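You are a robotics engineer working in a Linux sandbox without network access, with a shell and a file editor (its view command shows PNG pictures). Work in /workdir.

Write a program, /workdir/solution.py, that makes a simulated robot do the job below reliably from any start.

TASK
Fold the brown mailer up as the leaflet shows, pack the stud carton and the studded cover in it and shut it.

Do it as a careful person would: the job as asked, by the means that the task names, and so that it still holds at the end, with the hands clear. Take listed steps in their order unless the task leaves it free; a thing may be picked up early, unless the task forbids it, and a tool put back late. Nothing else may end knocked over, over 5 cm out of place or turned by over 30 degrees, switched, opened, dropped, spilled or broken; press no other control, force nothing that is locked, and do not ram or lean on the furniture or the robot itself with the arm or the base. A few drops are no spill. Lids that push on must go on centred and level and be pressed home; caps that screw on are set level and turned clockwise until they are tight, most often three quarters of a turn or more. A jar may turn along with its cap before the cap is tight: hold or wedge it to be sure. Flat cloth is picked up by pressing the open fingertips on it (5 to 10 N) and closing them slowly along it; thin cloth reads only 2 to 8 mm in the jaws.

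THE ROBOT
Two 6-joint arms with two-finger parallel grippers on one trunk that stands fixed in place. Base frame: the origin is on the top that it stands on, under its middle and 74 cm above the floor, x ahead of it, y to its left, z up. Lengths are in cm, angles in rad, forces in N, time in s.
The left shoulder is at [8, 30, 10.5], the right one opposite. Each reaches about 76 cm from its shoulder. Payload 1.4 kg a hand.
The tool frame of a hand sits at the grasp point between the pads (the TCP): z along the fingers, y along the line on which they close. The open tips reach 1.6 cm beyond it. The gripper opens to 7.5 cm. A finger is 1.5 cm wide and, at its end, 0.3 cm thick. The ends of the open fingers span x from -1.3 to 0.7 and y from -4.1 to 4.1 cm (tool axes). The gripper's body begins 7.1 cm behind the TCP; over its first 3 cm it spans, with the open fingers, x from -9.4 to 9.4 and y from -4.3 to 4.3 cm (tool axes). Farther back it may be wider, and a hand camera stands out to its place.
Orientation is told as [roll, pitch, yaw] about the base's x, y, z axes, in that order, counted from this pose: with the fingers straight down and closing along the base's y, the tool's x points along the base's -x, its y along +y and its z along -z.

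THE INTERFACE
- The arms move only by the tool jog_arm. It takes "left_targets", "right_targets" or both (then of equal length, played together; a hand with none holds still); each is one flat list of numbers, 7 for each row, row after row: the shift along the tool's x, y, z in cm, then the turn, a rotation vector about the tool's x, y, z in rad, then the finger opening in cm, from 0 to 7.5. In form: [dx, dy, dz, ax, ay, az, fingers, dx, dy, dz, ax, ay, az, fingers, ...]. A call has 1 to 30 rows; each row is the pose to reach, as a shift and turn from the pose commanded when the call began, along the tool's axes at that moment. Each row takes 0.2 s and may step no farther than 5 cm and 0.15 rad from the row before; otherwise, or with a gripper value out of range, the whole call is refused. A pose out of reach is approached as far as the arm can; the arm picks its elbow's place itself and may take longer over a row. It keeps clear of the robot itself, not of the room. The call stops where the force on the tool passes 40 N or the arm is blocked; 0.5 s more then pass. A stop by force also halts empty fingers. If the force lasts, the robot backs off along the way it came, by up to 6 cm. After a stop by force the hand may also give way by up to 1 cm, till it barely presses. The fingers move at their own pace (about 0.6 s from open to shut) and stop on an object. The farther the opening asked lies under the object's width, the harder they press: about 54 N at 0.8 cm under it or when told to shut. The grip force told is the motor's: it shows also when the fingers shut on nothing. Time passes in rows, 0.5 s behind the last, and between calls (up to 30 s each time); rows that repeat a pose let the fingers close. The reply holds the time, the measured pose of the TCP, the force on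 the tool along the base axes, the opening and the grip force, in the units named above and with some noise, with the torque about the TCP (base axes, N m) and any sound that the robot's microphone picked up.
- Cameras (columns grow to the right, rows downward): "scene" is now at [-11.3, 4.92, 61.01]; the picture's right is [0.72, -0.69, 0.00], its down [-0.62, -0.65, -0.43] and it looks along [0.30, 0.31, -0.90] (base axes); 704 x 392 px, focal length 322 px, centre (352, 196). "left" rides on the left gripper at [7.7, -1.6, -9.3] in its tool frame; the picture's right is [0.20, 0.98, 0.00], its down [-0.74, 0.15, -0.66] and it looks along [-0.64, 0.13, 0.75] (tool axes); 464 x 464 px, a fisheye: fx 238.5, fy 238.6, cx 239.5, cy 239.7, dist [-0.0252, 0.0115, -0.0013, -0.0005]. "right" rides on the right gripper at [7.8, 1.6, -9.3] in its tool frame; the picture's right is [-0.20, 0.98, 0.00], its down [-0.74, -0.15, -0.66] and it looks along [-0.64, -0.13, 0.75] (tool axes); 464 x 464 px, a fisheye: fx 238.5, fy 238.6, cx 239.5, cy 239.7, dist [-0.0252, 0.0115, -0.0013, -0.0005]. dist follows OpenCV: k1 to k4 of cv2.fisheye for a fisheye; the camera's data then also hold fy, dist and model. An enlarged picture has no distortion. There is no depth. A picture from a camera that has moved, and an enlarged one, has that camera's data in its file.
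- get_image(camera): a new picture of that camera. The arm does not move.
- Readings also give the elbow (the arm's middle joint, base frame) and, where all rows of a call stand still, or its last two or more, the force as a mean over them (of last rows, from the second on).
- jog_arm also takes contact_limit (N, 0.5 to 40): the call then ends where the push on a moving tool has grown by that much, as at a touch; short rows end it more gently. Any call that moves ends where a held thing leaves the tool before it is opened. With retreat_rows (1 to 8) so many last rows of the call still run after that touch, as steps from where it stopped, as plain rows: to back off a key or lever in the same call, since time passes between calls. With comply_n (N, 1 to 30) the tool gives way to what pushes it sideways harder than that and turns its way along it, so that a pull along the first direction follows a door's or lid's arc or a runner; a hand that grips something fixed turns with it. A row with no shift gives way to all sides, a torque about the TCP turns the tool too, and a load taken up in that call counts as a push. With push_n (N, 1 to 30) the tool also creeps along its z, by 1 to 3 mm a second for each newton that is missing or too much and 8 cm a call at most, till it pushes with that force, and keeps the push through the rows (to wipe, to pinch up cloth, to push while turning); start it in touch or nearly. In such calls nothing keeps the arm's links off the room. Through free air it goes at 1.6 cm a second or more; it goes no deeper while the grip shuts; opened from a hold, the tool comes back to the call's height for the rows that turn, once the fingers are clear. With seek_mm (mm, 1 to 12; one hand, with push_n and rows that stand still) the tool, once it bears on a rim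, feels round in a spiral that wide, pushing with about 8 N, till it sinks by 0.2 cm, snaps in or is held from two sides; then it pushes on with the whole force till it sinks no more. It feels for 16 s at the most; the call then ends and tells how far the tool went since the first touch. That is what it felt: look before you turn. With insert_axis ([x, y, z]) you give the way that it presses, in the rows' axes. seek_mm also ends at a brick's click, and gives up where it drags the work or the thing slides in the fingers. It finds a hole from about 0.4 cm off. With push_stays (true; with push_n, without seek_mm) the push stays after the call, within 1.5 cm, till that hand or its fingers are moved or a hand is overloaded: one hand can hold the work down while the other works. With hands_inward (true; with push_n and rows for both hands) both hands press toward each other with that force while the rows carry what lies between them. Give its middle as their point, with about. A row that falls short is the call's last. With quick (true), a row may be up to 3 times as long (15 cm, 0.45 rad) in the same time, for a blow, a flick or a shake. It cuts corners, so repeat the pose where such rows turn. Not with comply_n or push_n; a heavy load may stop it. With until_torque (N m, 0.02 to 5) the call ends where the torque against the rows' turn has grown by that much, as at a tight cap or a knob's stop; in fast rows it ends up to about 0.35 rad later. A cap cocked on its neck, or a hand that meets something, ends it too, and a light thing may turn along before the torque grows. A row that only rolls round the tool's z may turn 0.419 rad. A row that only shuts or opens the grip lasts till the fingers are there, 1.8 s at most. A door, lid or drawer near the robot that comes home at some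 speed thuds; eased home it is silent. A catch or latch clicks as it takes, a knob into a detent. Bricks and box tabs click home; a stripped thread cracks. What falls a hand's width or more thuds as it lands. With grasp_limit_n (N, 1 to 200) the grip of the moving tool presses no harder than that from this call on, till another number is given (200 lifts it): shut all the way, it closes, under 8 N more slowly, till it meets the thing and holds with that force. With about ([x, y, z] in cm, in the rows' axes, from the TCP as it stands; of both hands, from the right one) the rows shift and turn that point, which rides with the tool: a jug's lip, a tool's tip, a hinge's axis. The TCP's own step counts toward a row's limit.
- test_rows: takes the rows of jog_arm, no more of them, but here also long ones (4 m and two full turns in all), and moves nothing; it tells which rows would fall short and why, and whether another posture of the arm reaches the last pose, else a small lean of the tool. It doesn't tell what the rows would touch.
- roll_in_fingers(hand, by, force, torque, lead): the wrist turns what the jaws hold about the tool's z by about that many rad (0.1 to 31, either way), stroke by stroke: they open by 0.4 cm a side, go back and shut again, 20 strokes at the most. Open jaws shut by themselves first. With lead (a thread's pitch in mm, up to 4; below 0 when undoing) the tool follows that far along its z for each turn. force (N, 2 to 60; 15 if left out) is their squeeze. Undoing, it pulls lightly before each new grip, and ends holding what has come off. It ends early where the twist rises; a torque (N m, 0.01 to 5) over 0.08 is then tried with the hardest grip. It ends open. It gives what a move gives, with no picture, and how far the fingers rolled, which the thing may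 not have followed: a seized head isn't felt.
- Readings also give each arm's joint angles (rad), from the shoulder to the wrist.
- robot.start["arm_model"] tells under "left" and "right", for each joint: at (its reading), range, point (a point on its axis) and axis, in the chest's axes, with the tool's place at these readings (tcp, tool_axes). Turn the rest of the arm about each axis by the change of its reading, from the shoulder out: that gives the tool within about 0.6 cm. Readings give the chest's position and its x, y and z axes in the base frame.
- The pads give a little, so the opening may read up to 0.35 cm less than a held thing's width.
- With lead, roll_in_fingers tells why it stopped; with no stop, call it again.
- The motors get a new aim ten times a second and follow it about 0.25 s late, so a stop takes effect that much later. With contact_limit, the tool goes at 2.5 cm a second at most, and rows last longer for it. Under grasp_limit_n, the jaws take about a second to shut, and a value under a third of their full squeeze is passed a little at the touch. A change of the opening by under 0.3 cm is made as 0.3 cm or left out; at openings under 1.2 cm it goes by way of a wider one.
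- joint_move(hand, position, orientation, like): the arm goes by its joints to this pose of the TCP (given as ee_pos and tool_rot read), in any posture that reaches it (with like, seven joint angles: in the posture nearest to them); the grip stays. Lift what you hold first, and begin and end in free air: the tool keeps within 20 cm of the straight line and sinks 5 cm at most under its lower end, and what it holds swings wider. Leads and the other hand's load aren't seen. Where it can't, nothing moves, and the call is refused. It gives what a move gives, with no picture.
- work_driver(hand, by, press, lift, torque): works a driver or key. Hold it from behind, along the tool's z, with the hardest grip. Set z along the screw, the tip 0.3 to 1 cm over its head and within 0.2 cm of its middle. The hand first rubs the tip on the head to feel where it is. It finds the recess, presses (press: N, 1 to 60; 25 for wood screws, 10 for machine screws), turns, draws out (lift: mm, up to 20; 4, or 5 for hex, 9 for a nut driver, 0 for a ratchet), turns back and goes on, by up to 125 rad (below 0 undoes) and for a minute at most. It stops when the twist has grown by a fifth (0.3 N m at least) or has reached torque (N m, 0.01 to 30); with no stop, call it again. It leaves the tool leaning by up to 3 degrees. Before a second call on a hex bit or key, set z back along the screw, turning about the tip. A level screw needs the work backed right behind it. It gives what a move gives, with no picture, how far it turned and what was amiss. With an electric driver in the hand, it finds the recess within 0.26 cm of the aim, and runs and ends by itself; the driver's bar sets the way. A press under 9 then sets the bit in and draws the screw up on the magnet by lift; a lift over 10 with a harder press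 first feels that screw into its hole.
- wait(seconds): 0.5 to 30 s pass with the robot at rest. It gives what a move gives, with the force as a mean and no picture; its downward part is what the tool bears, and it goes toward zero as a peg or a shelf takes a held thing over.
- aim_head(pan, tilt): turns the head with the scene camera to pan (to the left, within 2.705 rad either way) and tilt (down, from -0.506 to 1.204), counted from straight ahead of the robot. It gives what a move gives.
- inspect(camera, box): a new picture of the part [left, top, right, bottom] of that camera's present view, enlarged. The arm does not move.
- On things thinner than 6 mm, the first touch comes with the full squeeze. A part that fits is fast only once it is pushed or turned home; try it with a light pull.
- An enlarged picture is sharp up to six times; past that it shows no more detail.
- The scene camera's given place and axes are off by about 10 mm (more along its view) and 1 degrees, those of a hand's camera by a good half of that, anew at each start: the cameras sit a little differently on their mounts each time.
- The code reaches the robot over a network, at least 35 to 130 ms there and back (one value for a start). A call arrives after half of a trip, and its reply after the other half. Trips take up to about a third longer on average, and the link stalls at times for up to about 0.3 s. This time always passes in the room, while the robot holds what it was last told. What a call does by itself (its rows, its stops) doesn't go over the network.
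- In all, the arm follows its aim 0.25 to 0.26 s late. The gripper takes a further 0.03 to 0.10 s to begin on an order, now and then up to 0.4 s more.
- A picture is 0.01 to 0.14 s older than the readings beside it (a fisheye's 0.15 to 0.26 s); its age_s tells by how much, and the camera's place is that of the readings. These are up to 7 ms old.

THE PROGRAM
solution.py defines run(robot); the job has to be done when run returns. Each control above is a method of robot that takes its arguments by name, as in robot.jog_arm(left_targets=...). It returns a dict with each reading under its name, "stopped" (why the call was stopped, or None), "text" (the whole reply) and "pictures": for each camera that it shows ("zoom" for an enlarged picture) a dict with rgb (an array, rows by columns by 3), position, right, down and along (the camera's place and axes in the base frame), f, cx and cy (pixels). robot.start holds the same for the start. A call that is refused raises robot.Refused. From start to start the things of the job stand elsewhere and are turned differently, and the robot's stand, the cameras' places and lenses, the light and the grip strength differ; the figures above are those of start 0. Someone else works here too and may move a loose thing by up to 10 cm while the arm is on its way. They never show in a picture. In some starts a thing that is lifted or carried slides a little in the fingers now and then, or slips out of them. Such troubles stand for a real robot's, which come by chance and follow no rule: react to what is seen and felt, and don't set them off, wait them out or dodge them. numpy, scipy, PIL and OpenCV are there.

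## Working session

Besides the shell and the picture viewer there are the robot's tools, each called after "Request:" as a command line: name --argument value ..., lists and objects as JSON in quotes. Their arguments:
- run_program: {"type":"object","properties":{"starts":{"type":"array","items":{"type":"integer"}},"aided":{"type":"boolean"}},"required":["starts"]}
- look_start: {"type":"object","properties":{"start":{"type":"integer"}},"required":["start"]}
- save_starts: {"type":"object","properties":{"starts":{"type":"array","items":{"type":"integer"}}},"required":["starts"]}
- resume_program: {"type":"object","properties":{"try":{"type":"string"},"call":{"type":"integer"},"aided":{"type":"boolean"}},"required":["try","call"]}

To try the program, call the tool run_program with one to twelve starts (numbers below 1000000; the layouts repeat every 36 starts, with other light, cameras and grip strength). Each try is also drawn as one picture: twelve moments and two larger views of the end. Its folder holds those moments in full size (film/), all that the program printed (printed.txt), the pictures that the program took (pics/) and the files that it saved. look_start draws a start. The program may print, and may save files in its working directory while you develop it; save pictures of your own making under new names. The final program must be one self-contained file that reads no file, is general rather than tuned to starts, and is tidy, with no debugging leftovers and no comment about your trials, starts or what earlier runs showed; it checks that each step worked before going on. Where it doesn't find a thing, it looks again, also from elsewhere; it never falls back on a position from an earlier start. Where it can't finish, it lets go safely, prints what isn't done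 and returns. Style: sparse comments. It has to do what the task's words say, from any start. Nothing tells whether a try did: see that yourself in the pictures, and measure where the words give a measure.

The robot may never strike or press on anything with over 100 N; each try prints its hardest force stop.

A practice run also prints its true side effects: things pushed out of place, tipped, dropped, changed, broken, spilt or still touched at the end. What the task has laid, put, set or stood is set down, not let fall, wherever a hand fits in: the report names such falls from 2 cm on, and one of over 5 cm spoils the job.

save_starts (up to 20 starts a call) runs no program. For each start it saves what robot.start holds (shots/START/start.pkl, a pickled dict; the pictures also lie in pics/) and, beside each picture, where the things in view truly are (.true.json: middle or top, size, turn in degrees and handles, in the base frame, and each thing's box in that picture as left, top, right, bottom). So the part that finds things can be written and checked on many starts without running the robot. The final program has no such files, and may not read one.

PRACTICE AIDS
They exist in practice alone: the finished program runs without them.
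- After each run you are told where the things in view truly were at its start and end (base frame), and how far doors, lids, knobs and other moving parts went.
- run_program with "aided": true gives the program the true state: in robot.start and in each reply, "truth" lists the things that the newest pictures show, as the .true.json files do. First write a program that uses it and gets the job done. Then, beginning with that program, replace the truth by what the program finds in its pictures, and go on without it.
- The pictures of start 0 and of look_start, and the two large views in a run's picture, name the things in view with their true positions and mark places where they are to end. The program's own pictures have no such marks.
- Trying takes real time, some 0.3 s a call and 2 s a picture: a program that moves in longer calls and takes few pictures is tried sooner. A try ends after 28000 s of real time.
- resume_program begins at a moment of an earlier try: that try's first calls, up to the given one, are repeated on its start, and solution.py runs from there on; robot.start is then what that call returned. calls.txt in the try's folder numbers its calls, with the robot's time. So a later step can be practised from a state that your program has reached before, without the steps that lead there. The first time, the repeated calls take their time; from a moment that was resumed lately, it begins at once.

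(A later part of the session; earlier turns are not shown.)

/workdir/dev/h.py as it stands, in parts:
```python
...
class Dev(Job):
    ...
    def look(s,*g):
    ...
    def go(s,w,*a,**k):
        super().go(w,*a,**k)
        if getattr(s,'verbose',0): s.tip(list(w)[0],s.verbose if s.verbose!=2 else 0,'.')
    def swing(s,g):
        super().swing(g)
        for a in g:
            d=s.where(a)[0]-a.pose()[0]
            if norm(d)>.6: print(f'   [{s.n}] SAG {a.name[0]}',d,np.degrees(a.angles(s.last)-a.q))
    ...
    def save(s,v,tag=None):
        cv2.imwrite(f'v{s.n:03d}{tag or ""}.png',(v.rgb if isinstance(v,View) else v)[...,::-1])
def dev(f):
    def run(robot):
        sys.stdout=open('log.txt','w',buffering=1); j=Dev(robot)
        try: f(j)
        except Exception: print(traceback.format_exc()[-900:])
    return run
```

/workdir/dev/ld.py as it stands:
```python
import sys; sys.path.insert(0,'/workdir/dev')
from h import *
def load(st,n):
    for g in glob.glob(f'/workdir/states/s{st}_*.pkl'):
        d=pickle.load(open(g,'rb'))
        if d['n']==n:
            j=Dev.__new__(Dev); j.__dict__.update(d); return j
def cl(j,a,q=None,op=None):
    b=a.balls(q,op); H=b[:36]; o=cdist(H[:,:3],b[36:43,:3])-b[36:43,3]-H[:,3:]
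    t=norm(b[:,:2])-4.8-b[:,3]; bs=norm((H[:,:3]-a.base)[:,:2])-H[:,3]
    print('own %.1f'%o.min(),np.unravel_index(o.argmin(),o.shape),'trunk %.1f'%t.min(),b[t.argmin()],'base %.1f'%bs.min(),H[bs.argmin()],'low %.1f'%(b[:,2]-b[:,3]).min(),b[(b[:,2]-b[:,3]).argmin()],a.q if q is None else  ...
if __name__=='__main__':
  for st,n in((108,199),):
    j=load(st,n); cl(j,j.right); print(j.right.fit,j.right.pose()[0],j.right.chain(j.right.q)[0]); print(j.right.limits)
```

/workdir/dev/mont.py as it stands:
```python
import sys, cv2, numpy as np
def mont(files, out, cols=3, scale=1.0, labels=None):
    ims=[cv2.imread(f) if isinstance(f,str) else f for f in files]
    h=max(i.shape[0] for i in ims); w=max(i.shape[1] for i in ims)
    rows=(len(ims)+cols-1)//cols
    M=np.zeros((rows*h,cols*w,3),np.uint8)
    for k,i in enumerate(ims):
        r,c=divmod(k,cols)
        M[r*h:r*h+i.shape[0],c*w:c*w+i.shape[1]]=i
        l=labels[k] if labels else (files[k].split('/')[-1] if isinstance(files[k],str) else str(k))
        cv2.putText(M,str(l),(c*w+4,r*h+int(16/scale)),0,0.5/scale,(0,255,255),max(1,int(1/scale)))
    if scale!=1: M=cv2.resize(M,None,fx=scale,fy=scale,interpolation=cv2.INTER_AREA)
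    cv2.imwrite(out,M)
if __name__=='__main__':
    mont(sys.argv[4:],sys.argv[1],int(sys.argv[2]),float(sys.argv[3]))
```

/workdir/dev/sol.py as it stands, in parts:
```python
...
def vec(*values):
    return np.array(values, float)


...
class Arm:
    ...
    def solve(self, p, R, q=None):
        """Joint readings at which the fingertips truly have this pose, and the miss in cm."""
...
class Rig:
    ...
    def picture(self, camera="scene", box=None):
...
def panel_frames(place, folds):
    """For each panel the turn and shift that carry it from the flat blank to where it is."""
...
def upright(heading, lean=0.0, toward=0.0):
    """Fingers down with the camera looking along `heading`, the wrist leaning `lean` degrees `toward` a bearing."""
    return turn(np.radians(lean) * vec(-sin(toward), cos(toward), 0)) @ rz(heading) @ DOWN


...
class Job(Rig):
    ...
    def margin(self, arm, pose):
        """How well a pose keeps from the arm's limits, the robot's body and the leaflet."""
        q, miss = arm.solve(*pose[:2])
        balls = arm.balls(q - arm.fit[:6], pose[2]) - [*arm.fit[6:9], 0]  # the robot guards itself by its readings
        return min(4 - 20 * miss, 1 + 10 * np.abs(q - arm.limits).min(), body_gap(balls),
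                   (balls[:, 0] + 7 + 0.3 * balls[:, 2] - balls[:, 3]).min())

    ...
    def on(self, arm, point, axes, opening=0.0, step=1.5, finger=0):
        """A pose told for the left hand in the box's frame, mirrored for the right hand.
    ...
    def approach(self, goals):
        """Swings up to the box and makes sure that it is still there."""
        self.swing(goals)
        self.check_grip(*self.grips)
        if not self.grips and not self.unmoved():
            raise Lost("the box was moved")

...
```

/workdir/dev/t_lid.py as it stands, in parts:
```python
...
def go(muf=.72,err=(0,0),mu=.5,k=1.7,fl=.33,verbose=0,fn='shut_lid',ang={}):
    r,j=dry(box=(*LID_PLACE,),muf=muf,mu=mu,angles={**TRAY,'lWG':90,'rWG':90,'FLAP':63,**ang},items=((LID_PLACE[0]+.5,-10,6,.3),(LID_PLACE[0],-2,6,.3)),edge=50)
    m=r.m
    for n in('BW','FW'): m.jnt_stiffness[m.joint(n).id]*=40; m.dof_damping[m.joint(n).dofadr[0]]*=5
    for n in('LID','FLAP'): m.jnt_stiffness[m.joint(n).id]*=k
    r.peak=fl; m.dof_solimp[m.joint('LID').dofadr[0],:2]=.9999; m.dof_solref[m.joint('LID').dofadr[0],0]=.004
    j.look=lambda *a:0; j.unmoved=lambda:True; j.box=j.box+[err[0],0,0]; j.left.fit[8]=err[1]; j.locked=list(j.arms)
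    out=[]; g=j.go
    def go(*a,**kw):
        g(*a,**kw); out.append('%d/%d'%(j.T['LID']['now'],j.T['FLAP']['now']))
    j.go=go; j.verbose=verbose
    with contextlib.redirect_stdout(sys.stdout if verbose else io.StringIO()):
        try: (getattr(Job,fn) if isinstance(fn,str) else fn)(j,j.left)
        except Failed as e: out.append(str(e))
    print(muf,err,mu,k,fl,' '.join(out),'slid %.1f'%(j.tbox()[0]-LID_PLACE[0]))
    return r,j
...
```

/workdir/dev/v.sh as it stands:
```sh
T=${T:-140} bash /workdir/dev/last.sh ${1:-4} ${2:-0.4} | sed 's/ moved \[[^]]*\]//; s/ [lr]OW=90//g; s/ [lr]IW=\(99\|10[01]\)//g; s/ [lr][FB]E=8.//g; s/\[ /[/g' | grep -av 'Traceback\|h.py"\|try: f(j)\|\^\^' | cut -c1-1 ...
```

```bash
cd /workdir; cat > /tmp/k.py <<'EOF'
import sys; sys.path.insert(0,'/workdir/dev')
from ld import *
j=load(118,467); hand=j.left
for a in j.arms: a.fit[:]=0
print('drag')
for r in (11,13,15,17,19,21):
    print(r,[round(j.margin(j.right,(j.right.base+[r,0,1],upright(0,l,0),0)),1) for l in (0,10,20,30,40)])
j.box=LID_PLACE.copy()
def at(angle,beta,lid=0,opening=0.0, y=6.8,x=27.3):
    R, t = panel_frames((0, 0, 0), {**j.folds, "flap": angle,'lid':lid})["flap"]
    return j.on(hand, R @ vec(x, y, THICK / 2) + t, ry(-angle-lid) @ upright(-90, 90-beta, 90), opening)
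print(hand.limits)
for beta in (-20,-10,0,10,20,30,40):
    print(beta,[ (a,round(j.margin(hand,at(a,beta)),1)) for a in (0,60,110,120,130,140)], hand.solve(*at(125,beta)[:2])[0])
print('astride lean')
for lean in (0,15,25,35,44):
    print(lean,[(z,round(j.margin(hand,j.on(hand,(5,1,z),upright(-90,lean,90),5)),1)) for z in (10,14,18,20,23)], hand.solve(*j.on(hand,(5,1,20),upright(-90,lean,90),5)[:2])[0])
EOF
python /tmp/k.py; cat dev/fake.py
```

```text
drag
11 [np.float64(-3.2), np.float64(-2.2), np.float64(-0.7), np.float64(0.8), np.float64(1.5)]
13 [np.float64(-2.0), np.float64(-0.6), np.float64(0.9), np.float64(2.0), np.float64(2.9)]
15 [np.float64(-0.5), np.float64(1.0), np.float64(2.6), np.float64(3.3), np.float64(2.6)]
17 [np.float64(1.2), np.float64(2.6), np.float64(3.9), np.float64(3.4), np.float64(2.1)]
19 [np.float64(2.9), np.float64(4.0), np.float64(3.9), np.float64(3.0), np.float64(1.7)]
21 [np.float64(4.0), np.float64(4.0), np.float64(3.9), np.float64(2.6), np.float64(1.2)]
[[-2.56 -1.52  0.05 -1.52  0.05 -2.04]
 [ 3.    2.04  3.03  1.52  3.09  2.04]]
-20 [(0, np.float64(-208.9)), (60, np.float64(-243.9)), (110, np.float64(-166.3)), (120, np.float64(-278.3)), (130, np.float64(-364.3)), (140, np.float64(-434.7))] [ 0.41 -0.13  2.55 -0.14  0.3  -2.04]
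-10 [(0, np.float64(2.8)), (60, np.float64(3.7)), (110, np.float64(-2.3)), (120, np.float64(-96.1)), (130, np.float64(-185.4)), (140, np.float64(-269.6))] [ 0.45 -0.06  2.75 -0.88  0.42 -2.04]
0 [(0, np.float64(4.0)), (60, np.float64(4.0)), (110, np.float64(2.2)), (120, np.float64(-18.5)), (130, np.float64(-89.7)), (140, np.float64(-160.9))] [ 0.53  0.08  2.87 -1.39  0.64 -2.04]
10 [(0, np.float64(4.0)), (60, np.float64(4.0)), (110, np.float64(1.7)), (120, np.float64(-90.8)), (130, np.float64(-266.5)), (140, np.float64(-435.0))] [ 0.65  0.25  2.97 -1.52  0.91 -2.04]
20 [(0, np.float64(4.0)), (60, np.float64(4.0)), (110, np.float64(-72.5)), (120, np.float64(-281.5)), (130, np.float64(-482.1)), (140, np.float64(-769.7))] [ 0.79  0.43  3.03 -1.52  1.2  -2.04]
30 [(0, np.float64(4.0)), (60, np.float64(4.0)), (110, np.float64(-187.7)), (120, np.float64(-431.5)), (130, np.float64(-767.0)), (140, np.float64(-1524.3))] [ 0.94  0.65  3.03 -1.52  1.52 -2.04]
40 [(0, np.float64(4.0)), (60, np.float64(4.0)), (110, np.float64(-280.9)), (120, np.float64(-570.5)), (130, np.float64(-859.9)), (140, np.float64(-707.5))] [ 1.11  0.94  3.03 -1.52  1.89 -2.04]
astride lean
0 [(10, np.float64(-197.6)), (14, np.float64(-278.3)), (18, np.float64(-297.9)), (20, np.float64(-305.9)), (23, np.float64(-316.6))] [ 0.96  0.69  0.55  1.39  1.57 -0.51]
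15 [(10, np.float64(3.6)), (14, np.float64(1.6)), (18, np.float64(-146.8)), (20, np.float64(-244.1)), (23, np.float64(-252.2))] [ 0.91  0.66  0.55  1.52  1.43 -0.54]
25 [(10, np.float64(4.0)), (14, np.float64(3.9)), (18, np.float64(2.5)), (20, np.float64(1.3)), (23, np.float64(-126.3))] [ 0.86  0.57  0.72  1.49  1.33 -0.56]
35 [(10, np.float64(4.0)), (14, np.float64(3.9)), (18, np.float64(3.9)), (20, np.float64(4.0)), (23, np.float64(2.8))] [ 0.82  0.34  1.12  1.17  1.22 -0.56]
44 [(10, np.float64(3.9)), (14, np.float64(3.9)), (18, np.float64(3.9)), (20, np.float64(3.9)), (23, np.float64(4.0))] [ 0.77  0.19  1.38  0.92  1.11 -0.54]
# rough offline stand-in for the robot (own MuJoCo model), for dry runs and move design
import mujoco, pickle, copy
from h import *
from mont import mont
S0=pickle.load(open('/workdir/shots/0/start.pkl','rb'))
def f(v,s=.01): return ' '.join('%.6g'%(x*s) for x in np.ravel(v))
class Fake:
    class Refused(Exception): pass
    def __init__(s,box=(23,0,0),mu=0.5,muf=0.72,items=((19,47,67),(2,53,-77)),angles={},edge=37,low=0,homes=None):
        s.edge=edge;s.A={h:Arm(h,S0) for h in('left','right')};mesh=[]
        def M(v,extra=''):
            mesh.append(f'<mesh name="m{len(mesh)}" vertex="{f(v)}"/>');return f'<geom type="mesh" mesh="m{len(mesh)-1}" {extra}/>'
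        def B(lo,hi,extra=''): return f'<geom type="box" pos="{f((vec(*lo)+hi)/2)}" size="{f(abs(vec(*hi)-lo)/2)}" {extra}/>'
        C=lambda n:f'name="{n}" class="card"'
        R_=lambda n,x0,x1,y0,y1:B((x0,y0,0),(x1,y1,.3),C(n))
        P_=lambda n,pts:M([(x,y,z) for x,y in pts for z in(0,.3)],C(n))
        def J(n,p,ax,L,g,kids=''): return f'<body name="{n}"><joint name="{n}" pos="{f([*p,.15])}" axis="{f(ax,1)}" stiffness="{.0046*L}" damping="{.0003*L}" armature="2e-5" range="{-140 if n[1:] in("FE","BE","WG") else low} {175 if n[1:] in("WG","LAP") else 140}" solreflimit="0.004 1"/>{g}{kids}</body>'
        LR=(('l',1),('r',-1))
        def ears(t,e): return ''.join(J(c+t,(0,10.49*g),(g,0,0),5.5,P_(c+t,[(e*x,g*y) for x,y in[(12.05,10.5),(11.8,13.74),(10.46,16.24),(6.88,16.24),(6.48,15.85),(6.48,10.5)]])) for c,g in LR)
        wings=''.join(J(c+'WG',(0,9.7*g),(g,0,0),11,P_(c+'WG',[(x,g*y) for x,y in[(12.6,9.7),(12.75,10.67),(13.35,11.8),(14.25,12.7),(15.9,13.85),(17.65,14.85),(21.8,14.85),(23.62,9.7)]])) for c,g in LR)
        flap=J('FLAP',(24.26,0),(0,-1,0),18.4,P_('FLAP',[(x,g*y) for g in(1,-1) for x,y in[(24.26,9.22),(27.5,9.22),(28.6,8.93),(29.4,8.12),(29.7,7)]]))
        sides=''.join(J(c+'OW',(0,10.83*g),(g,0,0),12.3,R_(c+'OW',-6.24,6.24,10.83*g,16.94*g),J(c+'WT',(0,16.94*g),(g,0,0),11.8,R_(c+'WT',-5.9,5.9,16.94*g,17.6*g),J(c+'IW',(0,17.6*g),(g,0,0),11.8,R_(c+'IW',-5.75,5.75,17.6*g,23.5*g)))) for c,g in LR)
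        body=f'<body name="box" pos="{f([box[0],box[1],0])}" euler="0 0 {box[2]}"><freejoint/>'+R_('floor',-6.15,6.15,-10.83,10.83)+J('FW',(-6.15,0),(0,1,0),21,R_('FW',-12.28,-6.15,-10.49,10.49),ears('FE',-1))+J('BW',(6.15,0),(0,-1,0),21,R_('BW',6.15,12.24,-10.49,10.49),ears('BE',1)+J('LID',(12.24,0),(0,-1,0),19.4,R_('LID',12.24,24.26,-9.7,9.7),wings+flap))+sides+'</body>'
        for n,it,sz,col in zip(('carton','cover'),items,((8.5,5,2),(7.8,5.4,1.8)),('.1 .25 .7 1','.9 .9 .9 1')):
            body+=f'<body name="{n}" pos="{f([it[0],it[1],sz[2]/2+(it[3] if len(it)>3 else 0)])}" euler="0 0 {it[2]}"><freejoint/><geom name="{n}" type="box" size="{f(sz,.005)}" mass=".04" rgba="{col}" friction=".5"/></body>'
        act='';eq=''
        for h,a in s.A.items():
            c=h[0];T=lambda v:(np.array(v,float)-TIP)@a.R0.T+a.p0
            G=lambda n:f'name="{c}.{n}" contype="{4 if c=="l" else 8}" conaffinity="{11 if c=="l" else 7}" friction="{muf}" rgba=".15 .15 .15 1" mass=".1" condim="4"'
            bx=lambda x,y,z:T([(i,j,k) for i in x for j in y for k in z])
            cap=lambda p,q,r,n:f'<geom type="capsule" fromto="{f([p,q])}" size="{r/100}" {G(n)}/>'
            p=a.points
            ax=a.axes;knee=p[2]+.06*(p[3]-p[2])+.22*np.cross(p[3]-p[2],ax[2]);hub=p[5]+3.7*a.side*ax[5]
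            g=[cap(p[0],p[1],3,'sh'),cap(p[1],p[2],3.4,'upper'),cap(p[2],knee,4.5,'elbow')+cap(knee,p[3],3.4,'fore'),cap(p[3],hub,3.4,'w1')+cap(hub,hub+7.7*a.side*ax[4],3.3,'wm'),cap(hub,p[5],2.9,'w2'),
               M(bx((-9.6,.5),(-4.3,4.3),(-8.7,-6.6)),G('palm'))+cap(T([-4.45,0,-10]),T([-4.45,0,-14]),2.9,'motor')+M(bx((7,9.6),(-1.7*a.side-1.3,-1.7*a.side+1.3),(-12.3,-9.6)),G('cam'))+cap(T([-2,0,-12.4]),T([7,-1.6*a.side,-11.3]),.6,'stalk')]
            for i in range(6):
                body+=f'<body gravcomp="1"><joint name="{c}{i}" pos="{f(p[i])}" axis="{f(a.axes[i],1)}" damping="{[5,5,5,1.5,1.5,1][i]}" armature=".03" frictionloss="{[.35,.63,.84,.1,.16,.07][i]}" solimpfriction=".99 .999 .001"/>{g[i]}'
                act+=f'<position joint="{c}{i}" kp="{[80,80,80,20,20,10][i]}"/>'
            for k,sg in enumerate((1,-1)):
                sec=[(-.65,1.6,.3),(-4.1,-2.3,1.35),(-6,-3.7,2.1),(-10.2,-5.3,2.9),(-10.2,-6.6,2.9)]
                v=''.join(M(T([(x,sg*y,z) for x0,z,t in sec[u:u+2] for x in(.55,x0) for y in(0,t)]),G("f%d%s"%(k,"'"*u)).replace('mass=".1"','mass=".025"')) for u in range(4))
                body+=f'<body gravcomp="1"><joint name="{c}f{k}" type="slide" axis="{f(a.R0[:,1]*sg,1)}" damping="300" range="0 .0375"/>{v}</body>'
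            act+=f'<position joint="{c}f0" kp="20000" forcerange="-100 100"/>';eq+=f'<joint joint1="{c}f0" joint2="{c}f1" solref=".004 1" solimp=".99 .999 .001"/>'
            body+='</body>'*6
        for c in 'lr':
            for n in('OW','WT','IW'): eq+=f'<joint name="e{c}{n}" joint1="{c}{n}" polycoef="1.5708 0 0 0 0" active="false" solref=".01 1"/>'
        s.m=m=mujoco.MjModel.from_xml_string(f'<mujoco><option timestep=".002" integrator="implicitfast" cone="elliptic" impratio="3"/><default><geom solref=".004 1" solimp=".95 .99 .001"/><default class="card"><geom density="90" friction="{mu}" rgba=".8 .62 .42 1"/></default></default><asset>{"".join(mesh)}</asset><worldbody>'+B((-30,-70,-3),(edge,80,0),f'name="table" friction=".7" rgba=".62 .62 .64 1"')+f'<geom name="trunk" type="cylinder" size=".03 .06" pos="0 0 .06" contype="2" conaffinity="0" rgba=".1 .1 .1 1"/><geom type="plane" pos="0 0 -.74" size="3 3 1" rgba=".5 .5 .5 1"/>{body}</worldbody><equality>{eq}</equality><actuator>{act}</actuator></mujoco>')
        s.d=d=mujoco.MjData(m);s.N=[n for n in SH.values() if n!='box'];s.ix=np.array([m.joint(n).qposadr[0] for n in s.N])
        for n,v in angles.items():
            v=v if isinstance(v,tuple) else (v,v);i=m.joint(n).qposadr[0];d.qpos[i],m.qpos_spring[i]=np.radians(v)
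        s.q={};s.cmd={};s.op={}
        for k,(h,a) in enumerate(s.A.items()):
            s.q[h]=a.zero.copy() if not homes else a.solve(*Job.rest_pose(None,a)[:2])[0]
            s.cmd[h]=a.chain(s.q[h])[:2];s.op[h]=7.5;i=m.joint(h[0]+'0').qposadr[0];d.qpos[i:i+6]=d.ctrl[7*k:7*k+6]=s.q[h]-a.zero;d.qpos[i+6:i+8]=d.ctrl[7*k+6]=.0375
        s.head=[0,1.1];s.hits={};s.film=[];s.every=None;s.sound='';mujoco.mj_forward(m,d);s.step(.2,d.ctrl.copy())
        s.start={**s.reply(),'arm_model':S0['arm_model'],'time':0}
    def step(s,T,ctrl):
        m,d=s.m,s.d;c0=d.ctrl.copy();n=int(round(T/.02));F=np.zeros(6)
        for i in range(n):
            d.ctrl[:]=c0+(ctrl-c0)*(i+1)/n;mujoco.mj_step(m,d,10)
            th=d.qpos[s.ix];r=m.qpos_spring[s.ix];r=np.where(th>r,np.maximum(r,.55*(th-.122)),np.minimum(r,th+.384));r+=np.maximum(.63*(th-.122)-r,0)*.02/3*(th>r);m.qpos_spring[s.ix]=r
            if getattr(s,'peak',0): s.most=max(getattr(s,'most',0),np.degrees(d.joint('LID').qpos[0])); m.dof_frictionloss[m.joint('LID').dofadr[0]]=s.peak*np.interp(s.most,(0,8,18,40),(.4,1,1,.08))
            for c in 'lr':
                a=np.cumsum([d.joint(c+n).qpos[0] for n in('OW','WT','IW')])
                if abs(10.83+np.cos(a)@[6.11,.66,5.9]-10.2)<.2 and abs(a[2]-4.71)<.15 and not d.eq_active[m.equality(f'e{c}OW').id]:
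                    s.sound='click'
                    for n_ in('OW','WT','IW'): d.eq_active[m.equality(f'e{c}{n_}').id]=1
            if i%3==0:
                for k in np.nonzero((m.geom_contype[d.contact.geom]>2).any(1))[0]:
                    mujoco.mj_contactForce(m,d,int(k),F);key='/'.join(sorted((m.geom(int(g)).name for g in d.contact.geom[k]),key=lambda x:'.' not in x));s.hits[key]=max(s.hits.get(key,0),F[0])
            if s.every and round(d.time/.02)%round(s.every/.02)==0: s.film.append((d.time,d.qpos.copy()))
    def reply(s):
        d=s.d;r={'stopped':None,'text':'','heard':s.sound,'time':round(d.time,2),'chest position':S0['chest position'],'head pan, tilt':s.head};s.sound=''
        for h,a in s.A.items():
            i=s.m.joint(h[0]+'0').qposadr[0];q=d.qpos[i:i+6]+a.zero;p,R=a.chain(q)[:2]
            r.update({h+'_joint angles':np.insert(q,2,0),h+'_ee_pos':p-R@TIP,h+'_tool_rot':Rotation.from_matrix(R@DOWN).as_euler('xyz'),h+'_opening':round(100*(d.qpos[i+6]+d.qpos[i+7]),2),h+'_ft_force':[0,0,0],h+'_finger_force':9})
        r['truth']=[{'name':n,'now':round(np.degrees(d.joint(n).qpos[0]),1)} for n in s.N]
        for n,b,o in(('box','box',-90),('stud carton','carton',0),('studded cover','cover',0)):
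            R=d.body(b).xmat.reshape(3,3);r['truth'].append({'name':n,'centre':(d.body(b).xpos*100).round(1),'yaw':round(bearing(R[:,0])+o,1),'tilt':round(np.degrees(np.arccos(min(1,R[2,2]))))})
        return r
    def jog_arm(s,left_targets=None,right_targets=None,grasp_limit_n=None,**k):
        T={h:np.reshape(t,(-1,7)) for h,t in(('left',left_targets),('right',right_targets)) if t is not None};c0=dict(s.cmd)
        for h,t in T.items():
            z=np.vstack([np.zeros(7),t]);Rs=Rotation.from_rotvec(z[:,3:6])
            if norm(np.diff(z[:,:3],axis=0)).max()>5 or (Rs[:-1].inv()*Rs[1:]).magnitude().max()>.15 or len(t)>30: raise s.Refused('step')
            if grasp_limit_n: s.m.actuator_forcerange[6+7*(h=='right')]=vec(-2,2)*min(grasp_limit_n,50)
        for i in range(len(t)):
            ctrl=s.d.ctrl.copy()
            for h,t in T.items():
                a=s.A[h];p0,R0=c0[h];R=R0@turn(t[i,3:6]);p=p0+R0@(t[i,:3]-TIP)+R@TIP;s.cmd[h]=p,R
                s.q[h],_=a.solve(p,R,s.q[h]);o=7*(h=='right');ctrl[o:o+6]=s.q[h]-a.zero;ctrl[o+6]=t[i,6]/200
            s.step(.2,ctrl)
        s.step(.5,ctrl);return s.reply()
    def test_rows(s,**k): return {'stopped':None,'text':'ok'}
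    def wait(s,seconds): s.step(seconds,s.d.ctrl.copy());return s.reply()
    def aim_head(s,pan,tilt): s.head=[pan,tilt];return s.reply()
    def render(s,p,R,rays,d=None):
        d=d or s.d;h,w=rays.shape[:2];v=unit(rays)@R.T;g=np.zeros(h*w,np.int32);t=np.zeros(h*w);n=np.zeros(h*w*3)
        mujoco.mj_multiRay(s.m,d,np.array(p,float)/100,v.ravel(),None,1,-1,g,t,n,h*w,5.)
        n=n.reshape(-1,3);sh=.55+.3*np.abs(n@unit([-.3,.4,.85]))+.15*np.abs((n*v.reshape(-1,3)).sum(1))
        return (s.m.geom_rgba[g,:3]*sh[:,None]*255*(g>=0)[:,None]).astype(np.uint8).reshape(h,w,3),g.reshape(h,w)
    def get_image(s,camera,box=None):
        if camera=='scene':
            R=rz(np.degrees(s.head[0]))@ry(np.degrees(s.head[1]))@np.array([[0,0,1],[-1,0,0],[0,-1,0]]);p=vec(-9.5,0,61);c={'f':300.,'cx':352,'cy':196};w,h=704,392
            if box is not None:
                k=min(704/(box[2]-box[0]),704/(box[3]-box[1]));w,h=int((box[2]-box[0])*k),int((box[3]-box[1])*k);c={'f':300*k,'cx':(352-box[0])*k,'cy':(196-box[1])*k}
            u,v=np.meshgrid(np.arange(w)+.5,np.arange(h)+.5);rays=np.dstack([(u-c['cx'])/c['f'],(v-c['cy'])/c['f'],u*0+1])
        else:
            a=s.A[camera];c0=S0['pictures'][camera];p0,R0=a.reading(S0);p1,R1=a.reading(s.reply())
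            p=p1+R1@R0.T@(c0['position']-p0);R=R1@R0.T@np.c_[c0['right'],c0['down'],c0['along']];c={'f':238.,'cx':232,'cy':232,'model':'fisheye','dist':[0,0,0,0]}
            u,v=np.meshgrid(np.arange(464)-231.5,np.arange(464)-231.5);r=np.hypot(u,v);rays=np.dstack([u/r*np.sin(r/238),v/r*np.sin(r/238),np.cos(r/238)])
            s.m.geom(camera[0]+'.cam').rgba[3]=0
        c.update(rgb=s.render(p,R,rays)[0],position=p,right=R[:,0],down=R[:,1],along=R[:,2]);s.m.geom_rgba[:,3]=1
        return {'stopped':None,'text':'','pictures':{'zoom' if box is not None else camera:c}}
    def inspect(s,camera,box): return s.get_image(camera,box)
    def view(s,az=180,el=40,at=(23,0,5),half=20,size=(300,240),qpos=None):
        d=s.d
        if qpos is not None: d=mujoco.MjData(s.m);d.qpos[:]=qpos;mujoco.mj_forward(s.m,d)
        R=rz(az+180)@ry(el)@np.array([[0,0,1],[-1,0,0],[0,-1,0]]);u,v=np.meshgrid(np.arange(size[0])-size[0]/2,np.arange(size[1])-size[1]/2);F=size[0]/2/half*90
        hide=[s.m.geom(n).id for n in('trunk','l.sh','r.sh','l.upper','r.upper','l.elbow','r.elbow')];c=s.m.geom_rgba.copy();s.m.geom_rgba[s.m.geom_contype==4]=[.4,.6,.9,1];s.m.geom_rgba[s.m.geom_contype==8]=[.5,.8,.5,1];s.m.geom_rgba[hide,3]=0
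        im,g=s.render(vec(*at)-90*R[:,2],R,np.dstack([u/F,v/F,u*0+1]),d);s.m.geom_rgba[:]=c
        im[1:,1:][(g[1:,1:]!=g[:-1,1:])|(g[1:,1:]!=g[1:,:-1])]//=2;return im[...,::-1].copy()
    def strip(s,views,n=8,cols=4,t0=0,t1=1e9,out='/workdir/viz/a.png'):
        F=[x for x in s.film if t0<=x[0]<=t1];F=[F[i] for i in np.linspace(0,len(F)-1,n).astype(int)]
        mont([s.view(qpos=q,**v) for v in views for t,q in F],out,cols,1,['%.1f'%t for v in views for t,q in F])
class Dry(Dev):
    def mark(s,tag): s.show(tag)
    def snap(s,*a,**k): pass
    def save(s,*a,**k): pass
    def show(s,tag=''):
        super().show('t=%.1f '%s.last['time']+tag);h=s.robot.hits
        if h: print('        hits',' '.join(f'{k}:{v:.1f}' for k,v in h.items() if v>.02))
        h.clear()
def dry(**k):
    r=Fake(homes=True,**k);r.every=.2;j=Dry(r);j.cheat();return r,j
TRAY=dict(FW=(89,89),BW=(89,90),**{c+n:(90,80) for c in'lr' for n in('FE','BE','OW','WT','IW')})
```

```bash
cd /workdir; sed -i 's/j.locked=list(j.arms)/j.locked=set(j.arms)/' dev/t_lid.py; time python dev/t_lid.py; cat > /tmp/k.py <<'EOF'
import sys; sys.path.insert(0,'/workdir/dev')
from ld import *
j=load(118,467); hand=j.left
for a in j.arms: a.fit[:]=0
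def at(angle,beta,lid=0,opening=0.0, y=6.8,x=27.8):
    R, t = panel_frames((0, 0, 0), {**j.folds, "flap": angle,'lid':lid})["flap"]
    return j.on(hand, R @ vec(x, y, THICK / 2) + t, ry(180-angle-lid) @ upright(-90, 90-beta, 90), opening)
j.box=LID_PLACE.copy()
for beta in (-20,-10,0,10,20):
    print(beta,[ (a,round(float(j.margin(hand,at(a,beta))),1),round(float(j.margin(hand,at(a,beta,y=12,opening=5))),1)) for a in (63,75,90,110,145)], hand.solve(*at(75,beta)[:2])[0])
EOF
python /tmp/k.py
```

```text
0.45 (0, 0) 0.5 1.7 0.33 0/98 0/96 0/114 1/128 3/131 5/133 8/137 20/138 46/133 50/131 57/131 65/132 73/131 85/94 86/93 slid 0.2
0.45 (0.6, 0.6) 0.5 1.7 0.33 0/104 0/103 0/123 0/138 0/140 1/141 4/143 6/142 14/142 24/142 39/143 68/145 77/146 85/94 81/96 slid -1.0
0.45 (-0.6, -0.6) 0.5 1.7 0.33 0/92 0/88 3/103 4/117 6/120 8/123 14/126 28/126 44/123 50/120 57/119 65/116 72/111 83/95 85/94 slid 1.3
0.45 (0.6, -0.6) 0.5 1.7 0.33 0/90 0/88 0/106 0/122 0/126 2/129 5/133 12/136 32/134 46/132 53/133 60/134 69/134 80/97 81/96 slid 0.5
0.45 (-0.6, 0.6) 0.5 1.7 0.33 0/105 0/100 4/119 4/133 6/136 8/138 14/140 32/139 48/137 53/134 60/134 68/133 76/132 89/90 87/92 slid -0.6
0.72 (0, 0) 0.5 1.7 0.33 0/99 0/95 0/113 1/127 3/131 5/133 8/137 20/138 44/134 50/132 57/132 65/132 73/132 85/94 86/93 slid 0.1
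0.72 (0.6, 0.6) 0.5 1.7 0.33 0/105 0/103 0/123 0/137 0/139 1/141 5/143 7/142 15/142 25/143 44/144 66/146 77/148 74/107 78/98 slid -1.1
0.72 (-0.6, -0.6) 0.5 1.7 0.33 0/93 0/87 3/103 4/117 6/121 8/123 14/127 28/126 44/123 50/121 57/120 64/118 72/115 83/95 85/94 slid 1.0
0.72 (0.6, -0.6) 0.5 1.7 0.33 0/91 0/88 0/106 0/122 0/125 2/128 5/133 12/136 31/135 46/133 53/133 61/134 69/134 81/97 82/96 slid 0.5
0.72 (-0.6, 0.6) 0.5 1.7 0.33 0/105 0/99 4/118 4/132 6/136 8/138 14/140 31/140 47/139 52/137 59/136 68/136 75/135 89/90 86/93 slid -0.8
1.2 (0, 0) 0.5 1.7 0.33 0/99 0/95 0/112 1/127 3/131 5/133 9/137 20/138 42/136 50/134 57/133 65/133 72/133 85/94 86/93 slid 0.0
1.2 (0.6, 0.6) 0.5 1.7 0.33 0/105 0/103 0/122 0/136 0/138 2/140 5/143 9/142 18/143 29/143 48/145 67/146 76/147 70/111 76/99 slid -1.2
1.2 (-0.6, -0.6) 0.5 1.7 0.33 0/93 0/84 3/102 4/118 7/121 9/124 14/127 29/127 44/124 50/121 57/121 64/119 71/117 83/95 84/94 slid 0.7
1.2 (0.6, -0.6) 0.5 1.7 0.33 0/91 0/88 0/106 0/121 0/125 2/128 5/133 13/136 32/135 46/133 53/133 61/134 69/134 81/97 82/96 slid 0.6
1.2 (-0.6, 0.6) 0.5 1.7 0.33 0/106 0/96 4/117 5/132 6/136 8/138 14/141 31/141 46/140 52/138 59/137 67/137 75/136 89/90 86/93 slid -1.0
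0.72 (0, 0) 0.3 1.7 0.2 0/99 0/95 2/113 2/127 4/130 7/133 12/136 26/137 41/135 48/133 56/132 65/131 73/130 87/92 80/97 slid 0.3
0.72 (0, 0) 0.5 1 0 1/103 3/100 5/116 7/129 10/130 13/131 22/134 32/134 40/134 47/132 56/130 64/128 74/127 89/91 86/93 slid 0.3
0.72 (0, 0) 0.5 3 0.05 0/92 4/86 7/102 8/118 12/124 15/127 27/130 35/131 45/129 52/124 61/119 69/109 75/99 84/95 83/95 slid 2.0
-20 [(63, 2.5, 3.1), (75, 3.9, 3.3), (90, 3.4, 2.6), (110, 2.0, 1.5), (145, -248.4, -334.1)] [ 0.49 -0.26  2.73 -0.8   0.94  1.75]
-10 [(63, 2.0, 2.5), (75, 3.7, 3.9), (90, 4.0, 3.6), (110, 3.6, 3.1), (145, -9.0, -78.8)] [ 0.42 -0.09  2.67 -0.93  0.69  1.77]
0 [(63, 1.0, 1.0), (75, 3.1, 3.1), (90, 4.0, 3.5), (110, 4.0, 3.5), (145, 4.0, 3.5)] [ 0.38  0.07  2.58 -1.09  0.48  1.83]
10 [(63, -89.2, -97.7), (75, 1.7, -25.7), (90, 3.4, 1.8), (110, 3.6, 2.0), (145, 3.9, 3.1)] [ 0.36  0.25  2.48 -1.31  0.3   1.97]
20 [(63, -155.3, -717.0), (75, -58.2, -506.5), (90, 1.7, -105.1), (110, 2.3, 1.6), (145, 4.0, 3.7)] [ 0.37  0.48  2.33 -1.52  0.15  2.04]
real	0m59.704s
user	0m58.902s
sys	0m0.128s
```

```bash
cd /workdir; cat dev/last.sh; cat > solution.py <<'EOF'
import sys; sys.path.insert(0,'/workdir/dev')
from h import *
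def main(j):
    self=j; hand=j.left
    def astride(lid, behind, below, opening, step=1.0):
        R, t = panel_frames((0, 0, 0), {**self.folds, "lid": lid})["lid"]
        return self.on(hand, R @ vec(24.26, 1, 0) + t + (behind, 0, -below), upright(-90, 44, 90), opening, step, 1)
    j.look()
    begin=j.folds['lid']; print(j.folds)
    j.swing({j.right:j.on(j.right,(2,22,6),upright(-90,75,90),7.5)})
    j.approach({hand: astride(begin, 1.4, -4.7, 5.3)})
    j.verbose=1
    for z in (-3.5,-2.5,-1.5,-0.5,1):
        j.go({hand:[astride(begin,1.4,z,5.3)]}); j.save(j.picture('right'))
run=dev(main)
EOF
```

```text
cd /workdir; n=$(ls runs | sort -V | tail -1 | cut -d_ -f1)
for d in runs/${n}_*; do echo "== $d"; tail -n ${T:-70} $d/log.txt | sed "s/  */ /g; s/ [lr][FB]E=\(7.\|90\)//g" | cut -c1-260; done
f=$(ls runs/${n}_*/v*.png 2>/dev/null); [ -n "$f" ] && python3 dev/mont.py viz/a.png ${1:-3} ${2:-0.6} $f; true
```

Request:
resume_program --try "093_start118" --call 499 --aided true

```text
start 118: the program ran to its end; ended at 1040 s after 1 calls; force stops 0; side effects: spares box right side is still touched; spares box right inner is still touched; picture: runs/094_start118/film.png
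truly, at the start (base frame, cm): brown mailer middle [17.2, 2.7, 0.2], turned 125.0 degrees; stud carton middle [25.6, 35.0, 1.0], turned -15.0 degrees; brown mailer inside top [16.9, 2.4, 0.3], turned 125.0 degrees; studded cover middle [18.9, 45.4, 0.9], turned -97.0 degrees; brown mailer left inner wall middle [28.9, -14.3, 0.2], turned to 0.0 degrees (shut 90.0, open 0.0); brown mailer left wall top middle [27.0, -11.6, 0.2], turned to 0.0 degrees (shut 90.0, open 0.0); brown mailer left outer wall middle [25.1, -8.8, 0.2], turned to 0.0 degrees (shut 90.0, open 0.0); brown mailer left front ear middle [32.2, -3.1, 0.2], turned to -0.0 degrees (shut 90.0, open 0.0); brown mailer left back ear middle [17.2, -13.4, 0.2], turned to 0.0 degrees (shut 90.0, open 0.0); brown mailer left lid wing middle [8.9, -17.6, 0.2], turned to 0.0 degrees (shut 90.0, open 0.0); brown mailer front wall middle [24.8, 7.9, 0.2], turned to 0.0 degrees (shut 90.0, open 0.0); brown mailer back wall middle [9.6, -2.6, 0.2], turned to -0.0 degrees (shut 90.0, open 0.0)
truly, at the end (base frame, cm): brown mailer middle [28.0, -6.2, 0.2], turned -85.0 degrees; stud carton middle [28.8, -10.1, 1.4], turned -175.0 degrees; brown mailer inside top [28.4, -6.2, 0.4], turned -85.0 degrees; studded cover middle [28.5, -2.0, 1.2], turned -174.0 degrees; brown mailer right wall top middle [28.9, -16.7, 6.4], turned to 77.6 degrees (shut 90.0, open 0.0); brown mailer right inner wall middle [28.9, -16.4, 3.4], turned to 102.7 degrees (shut 90.0, open 0.0); brown mailer right outer wall middle [28.9, -17.0, 3.3], turned to 89.8 degrees (shut 90.0, open 0.0); brown mailer right lid wing middle [32.6, -15.6, 12.4], turned to 89.4 degrees (shut 90.0, open 0.0); brown mailer front wall middle [21.9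, -6.7, 3.2], turned to 89.6 degrees (shut 90.0, open 0.0); brown mailer back wall middle [34.1, -5.7, 3.3], turned to 90.2 degrees (shut 90.0, open 0.0); brown mailer lid middle [34.1, -5.7, 12.3], turned to -0.2 degrees (shut 90.0, open 0.0); brown mailer tuck flap middle [31.6, -5.9, 19.5], turned to 62.5 degrees (shut 90.0, open 0.0); brown mailer left inner wall middle [27.2, 3.9, 3.4], turned to 97.8 degrees (shut 90.0, open 0.0); brown mailer left wall top middle [27.1, 4.3, 6.4], turned to 81.4 degrees (shut 90.0, open 0.0); brown mailer left outer wall middle [27.1, 4.6, 3.3], turned to 89.6 degrees (shut 90.0, open 0.0); brown mailer left lid wing middle [31.0, 3.8, 12.4], turned to 90.4 degrees (shut 90.0, open 0.0)
truly, parts that move: brown mailer left inner wall turns from 90 (shut) to 0 (open) degrees: 0 at the start, 0 to 108.7 on the way, 97.8 at the end; brown mailer left wall top turns from 90 (shut) to 0 (open) degrees: 0 at the start, -1.3 to 99.6 on the way, 81.4 at the end; brown mailer left outer wall turns from 90 (shut) to 0 (open) degrees: 0 at the start, -4.9 to 93.9 on the way, 89.6 at the end; brown mailer left front ear turns from 90 (shut) to 0 (open) degrees: -0 at the start, -9.4 to 143.4 on the way, 89.5 at the end; brown mailer left back ear turns from 90 (shut) to 0 (open) degrees: 0 at the start, -20.9 to 145.7 on the way, 89.6 at the end; brown mailer left lid wing turns from 90 (shut) to 0 (open) degrees: 0 at the start, 0 to 153.4 on the way, 90.4 at the end; brown mailer front wall turns from 90 (shut) to 0 (open) degrees: 0 at the start, -0.1 to 140.7 on the way, 89.6 at the end; brown mailer back wall turns from 90 (shut) to 0 (open) degrees: -0 at the start, -0.7 to 138.5 on the way, 90.2 at the end
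```

```bash
cd /workdir; bash dev/v.sh 3 0.8
```

```text
== runs/094_start118
nearest state /workdir/states/s118_1039.7.pkl 1039.8
[500] LOOK 0.005 err [0.21 -0.36 -0.33] FW=90/90 BW=91/90 LID=1/-0 FLAP=64/62 0.5s
{'front': np.float64(89.95366486554248), 'back': np.float64(90.87186704833961), ('back ear', -1): 90, ('front ear', -1): 90, ('back ear', 1): 90, ('front ear', 1): 90, ('outer', 1): np.float
 File "solution.py", line 10, in main
 j.swing({j.right:j.on(j.right,(2,22,6),upright(-90,75,90),7.5)})
 super().swing(g)
 File "/workdir/dev/sol.py", line 328, in swing
 raise Failed(f"the {arm.name} arm cannot reach {np.round(p, 1)}")
sol.Failed: the right arm cannot reach [32. -28.3 6. ]
```

```bash
cd /workdir; sed -i 's/    j.look()$/    j.lay(j.right,LID_PLACE,3)/; s/; print(j.folds)//; s/(2,22,6),upright(-90,75,90)/(4,20,7),upright(-70,70,110)/' solution.py
```

```text
(no output)
```

Request:
resume_program --try "093_start118" --call 499 --aided true

```text
start 118: the program ran to its end; ended at 1062 s after 16 calls; force stops 0; side effects: spares box flap is still touched; picture: runs/095_start118/film.png
truly, at the start (base frame, cm): brown mailer middle [17.2, 2.7, 0.2], turned 125.0 degrees; stud carton middle [25.6, 35.0, 1.0], turned -15.0 degrees; brown mailer inside top [16.9, 2.4, 0.3], turned 125.0 degrees; studded cover middle [18.9, 45.4, 0.9], turned -97.0 degrees; brown mailer left inner wall middle [28.9, -14.3, 0.2], turned to 0.0 degrees (shut 90.0, open 0.0); brown mailer left wall top middle [27.0, -11.6, 0.2], turned to 0.0 degrees (shut 90.0, open 0.0); brown mailer left outer wall middle [25.1, -8.8, 0.2], turned to 0.0 degrees (shut 90.0, open 0.0); brown mailer left front ear middle [32.2, -3.1, 0.2], turned to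 -0.0 degrees (shut 90.0, open 0.0); brown mailer left back ear middle [17.2, -13.4, 0.2], turned to 0.0 degrees (shut 90.0, open 0.0); brown mailer left lid wing middle [8.9, -17.6, 0.2], turned to 0.0 degrees (shut 90.0, open 0.0); brown mailer front wall middle [24.8, 7.9, 0.2], turned to 0.0 degrees (shut 90.0, open 0.0); brown mailer back wall middle [9.6, -2.6, 0.2], turned to -0.0 degrees (shut 90.0, open 0.0)
truly, at the end (base frame, cm): brown mailer middle [28.0, -6.2, 0.2], turned -85.0 degrees; stud carton middle [28.8, -10.1, 1.3], turned -175.0 degrees; brown mailer inside top [28.4, -6.2, 0.3], turned -85.0 degrees; studded cover middle [28.5, -2.1, 1.2], turned -174.0 degrees; brown mailer tuck flap middle [29.3, -6.1, 18.6], turned to 67.6 degrees (shut 90.0, open 0.0); brown mailer lid middle [33.0, -5.8, 12.2], turned to 8.6 degrees (shut 90.0, open 0.0); brown mailer right wall top middle [28.9, -16.7, 6.3], turned to 77.7 degrees (shut 90.0, open 0.0); brown mailer left lid wing middle [29.9, 3.7, 11.9], turned to 90.3 degrees (shut 90.0, open 0.0); brown mailer right outer wall middle [28.9, -17.0, 3.2], turned to 89.7 degrees (shut 90.0, open 0.0); brown mailer right lid wing middle [31.6, -15.7, 11.9], turned to 89.4 degrees (shut 90.0, open 0.0); brown mailer right inner wall middle [28.9, -16.3, 3.4], turned to 101.5 degrees (shut 90.0, open 0.0); brown mailer back wall middle [34.1, -5.7, 3.2], turned to 91.3 degrees (shut 90.0, open 0.0); brown mailer left wall top middle [27.1, 4.3, 6.3], turned to 81.4 degrees (shut 90.0, open 0.0); brown mailer left inner wall middle [27.2, 3.9, 3.4], turned to 97.8 degrees (shut 90.0, open 0.0); brown mailer left outer wall middle [27.1, 4.6, 3.2], turned to 89.6 degrees (shut 90.0, open 0.0); brown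 mailer front wall middle [21.9, -6.7, 3.2], turned to 89.6 degrees (shut 90.0, open 0.0)
truly, parts that move: brown mailer left inner wall turns from 90 (shut) to 0 (open) degrees: 0 at the start, 0 to 97.8 on the way, 97.8 at the end; brown mailer left wall top turns from 90 (shut) to 0 (open) degrees: 0 at the start, 0 to 81.4 on the way, 81.4 at the end; brown mailer left outer wall turns from 90 (shut) to 0 (open) degrees: 0 at the start, 0 to 89.6 on the way, 89.6 at the end; brown mailer left front ear turns from 90 (shut) to 0 (open) degrees: -0 at the start, -0 to -0 on the way, -0 at the end; brown mailer left back ear turns from 90 (shut) to 0 (open) degrees: 0 at the start, 0 to 0 on the way, 0 at the end; brown mailer left lid wing turns from 90 (shut) to 0 (open) degrees: 0 at the start, 0 to 90.4 on the way, 90.3 at the end; brown mailer front wall turns from 90 (shut) to 0 (open) degrees: 0 at the start, 0 to 89.6 on the way, 89.6 at the end; brown mailer back wall turns from 90 (shut) to 0 (open) degrees: -0 at the start, -0 to 91.3 on the way, 91.3 at the end
```

```bash
cd /workdir; rm -f runs/095*/v*L.png; bash dev/v.sh 3 0.9
```

```text
== runs/095_start118
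[503] LOOK 0.015 err [0.22 -0.25 -0.41] FW=90/90 BW=91/90 LID=1/-0 FLAP=63/62 0.5s
[506] LOOK 0.014 err [0.2 -0.25 -0.36] FW=90/90 BW=91/90 LID=1/-0 FLAP=63/62 0.6s
[507] . tip [7.23 1.1 21.25] F[2.4, -1.6, 1.5] op 5.31 box [28. -6.2 5. ] FW=90 BW=90 lWT=81 rWT=78 lIW=98 rIW=102 lWG=90 rWG=89 FLAP=62
[509] . tip [7.28 1.07 20.39] F[4.2, -2.4, 3.3] op 5.31 box [28. -6.2 5. ] FW=90 BW=90 lWT=81 rWT=78 lIW=98 rIW=102 lWG=90 rWG=89 FLAP=63
[511] . tip [7.32 0.91 19.81] F[3.0, -2.2, 3.1] op 5.31 box [28. -6.2 5. ] FW=90 BW=90 lWT=81 rWT=78 lIW=98 rIW=102 LID=3 lWG=90 rWG=89 FLAP=63
[513] . tip [7.51 0.71 19.18] F[2.4, -2.7, 3.3] op 5.31 box [28. -6.2 5. ] FW=90 BW=90 lWT=81 rWT=78 lIW=98 rIW=102 LID=5 lWG=90 rWG=89 FLAP=66
[515] . tip [7.74 0.3 18.51] F[3.1, -1.9, 4.3] op 5.29 box [28. -6.2 5. ] FW=90 BW=91 lWT=81 rWT=78 lIW=98 rIW=102 LID=9 lWG=90 rWG=89 FLAP=68
```

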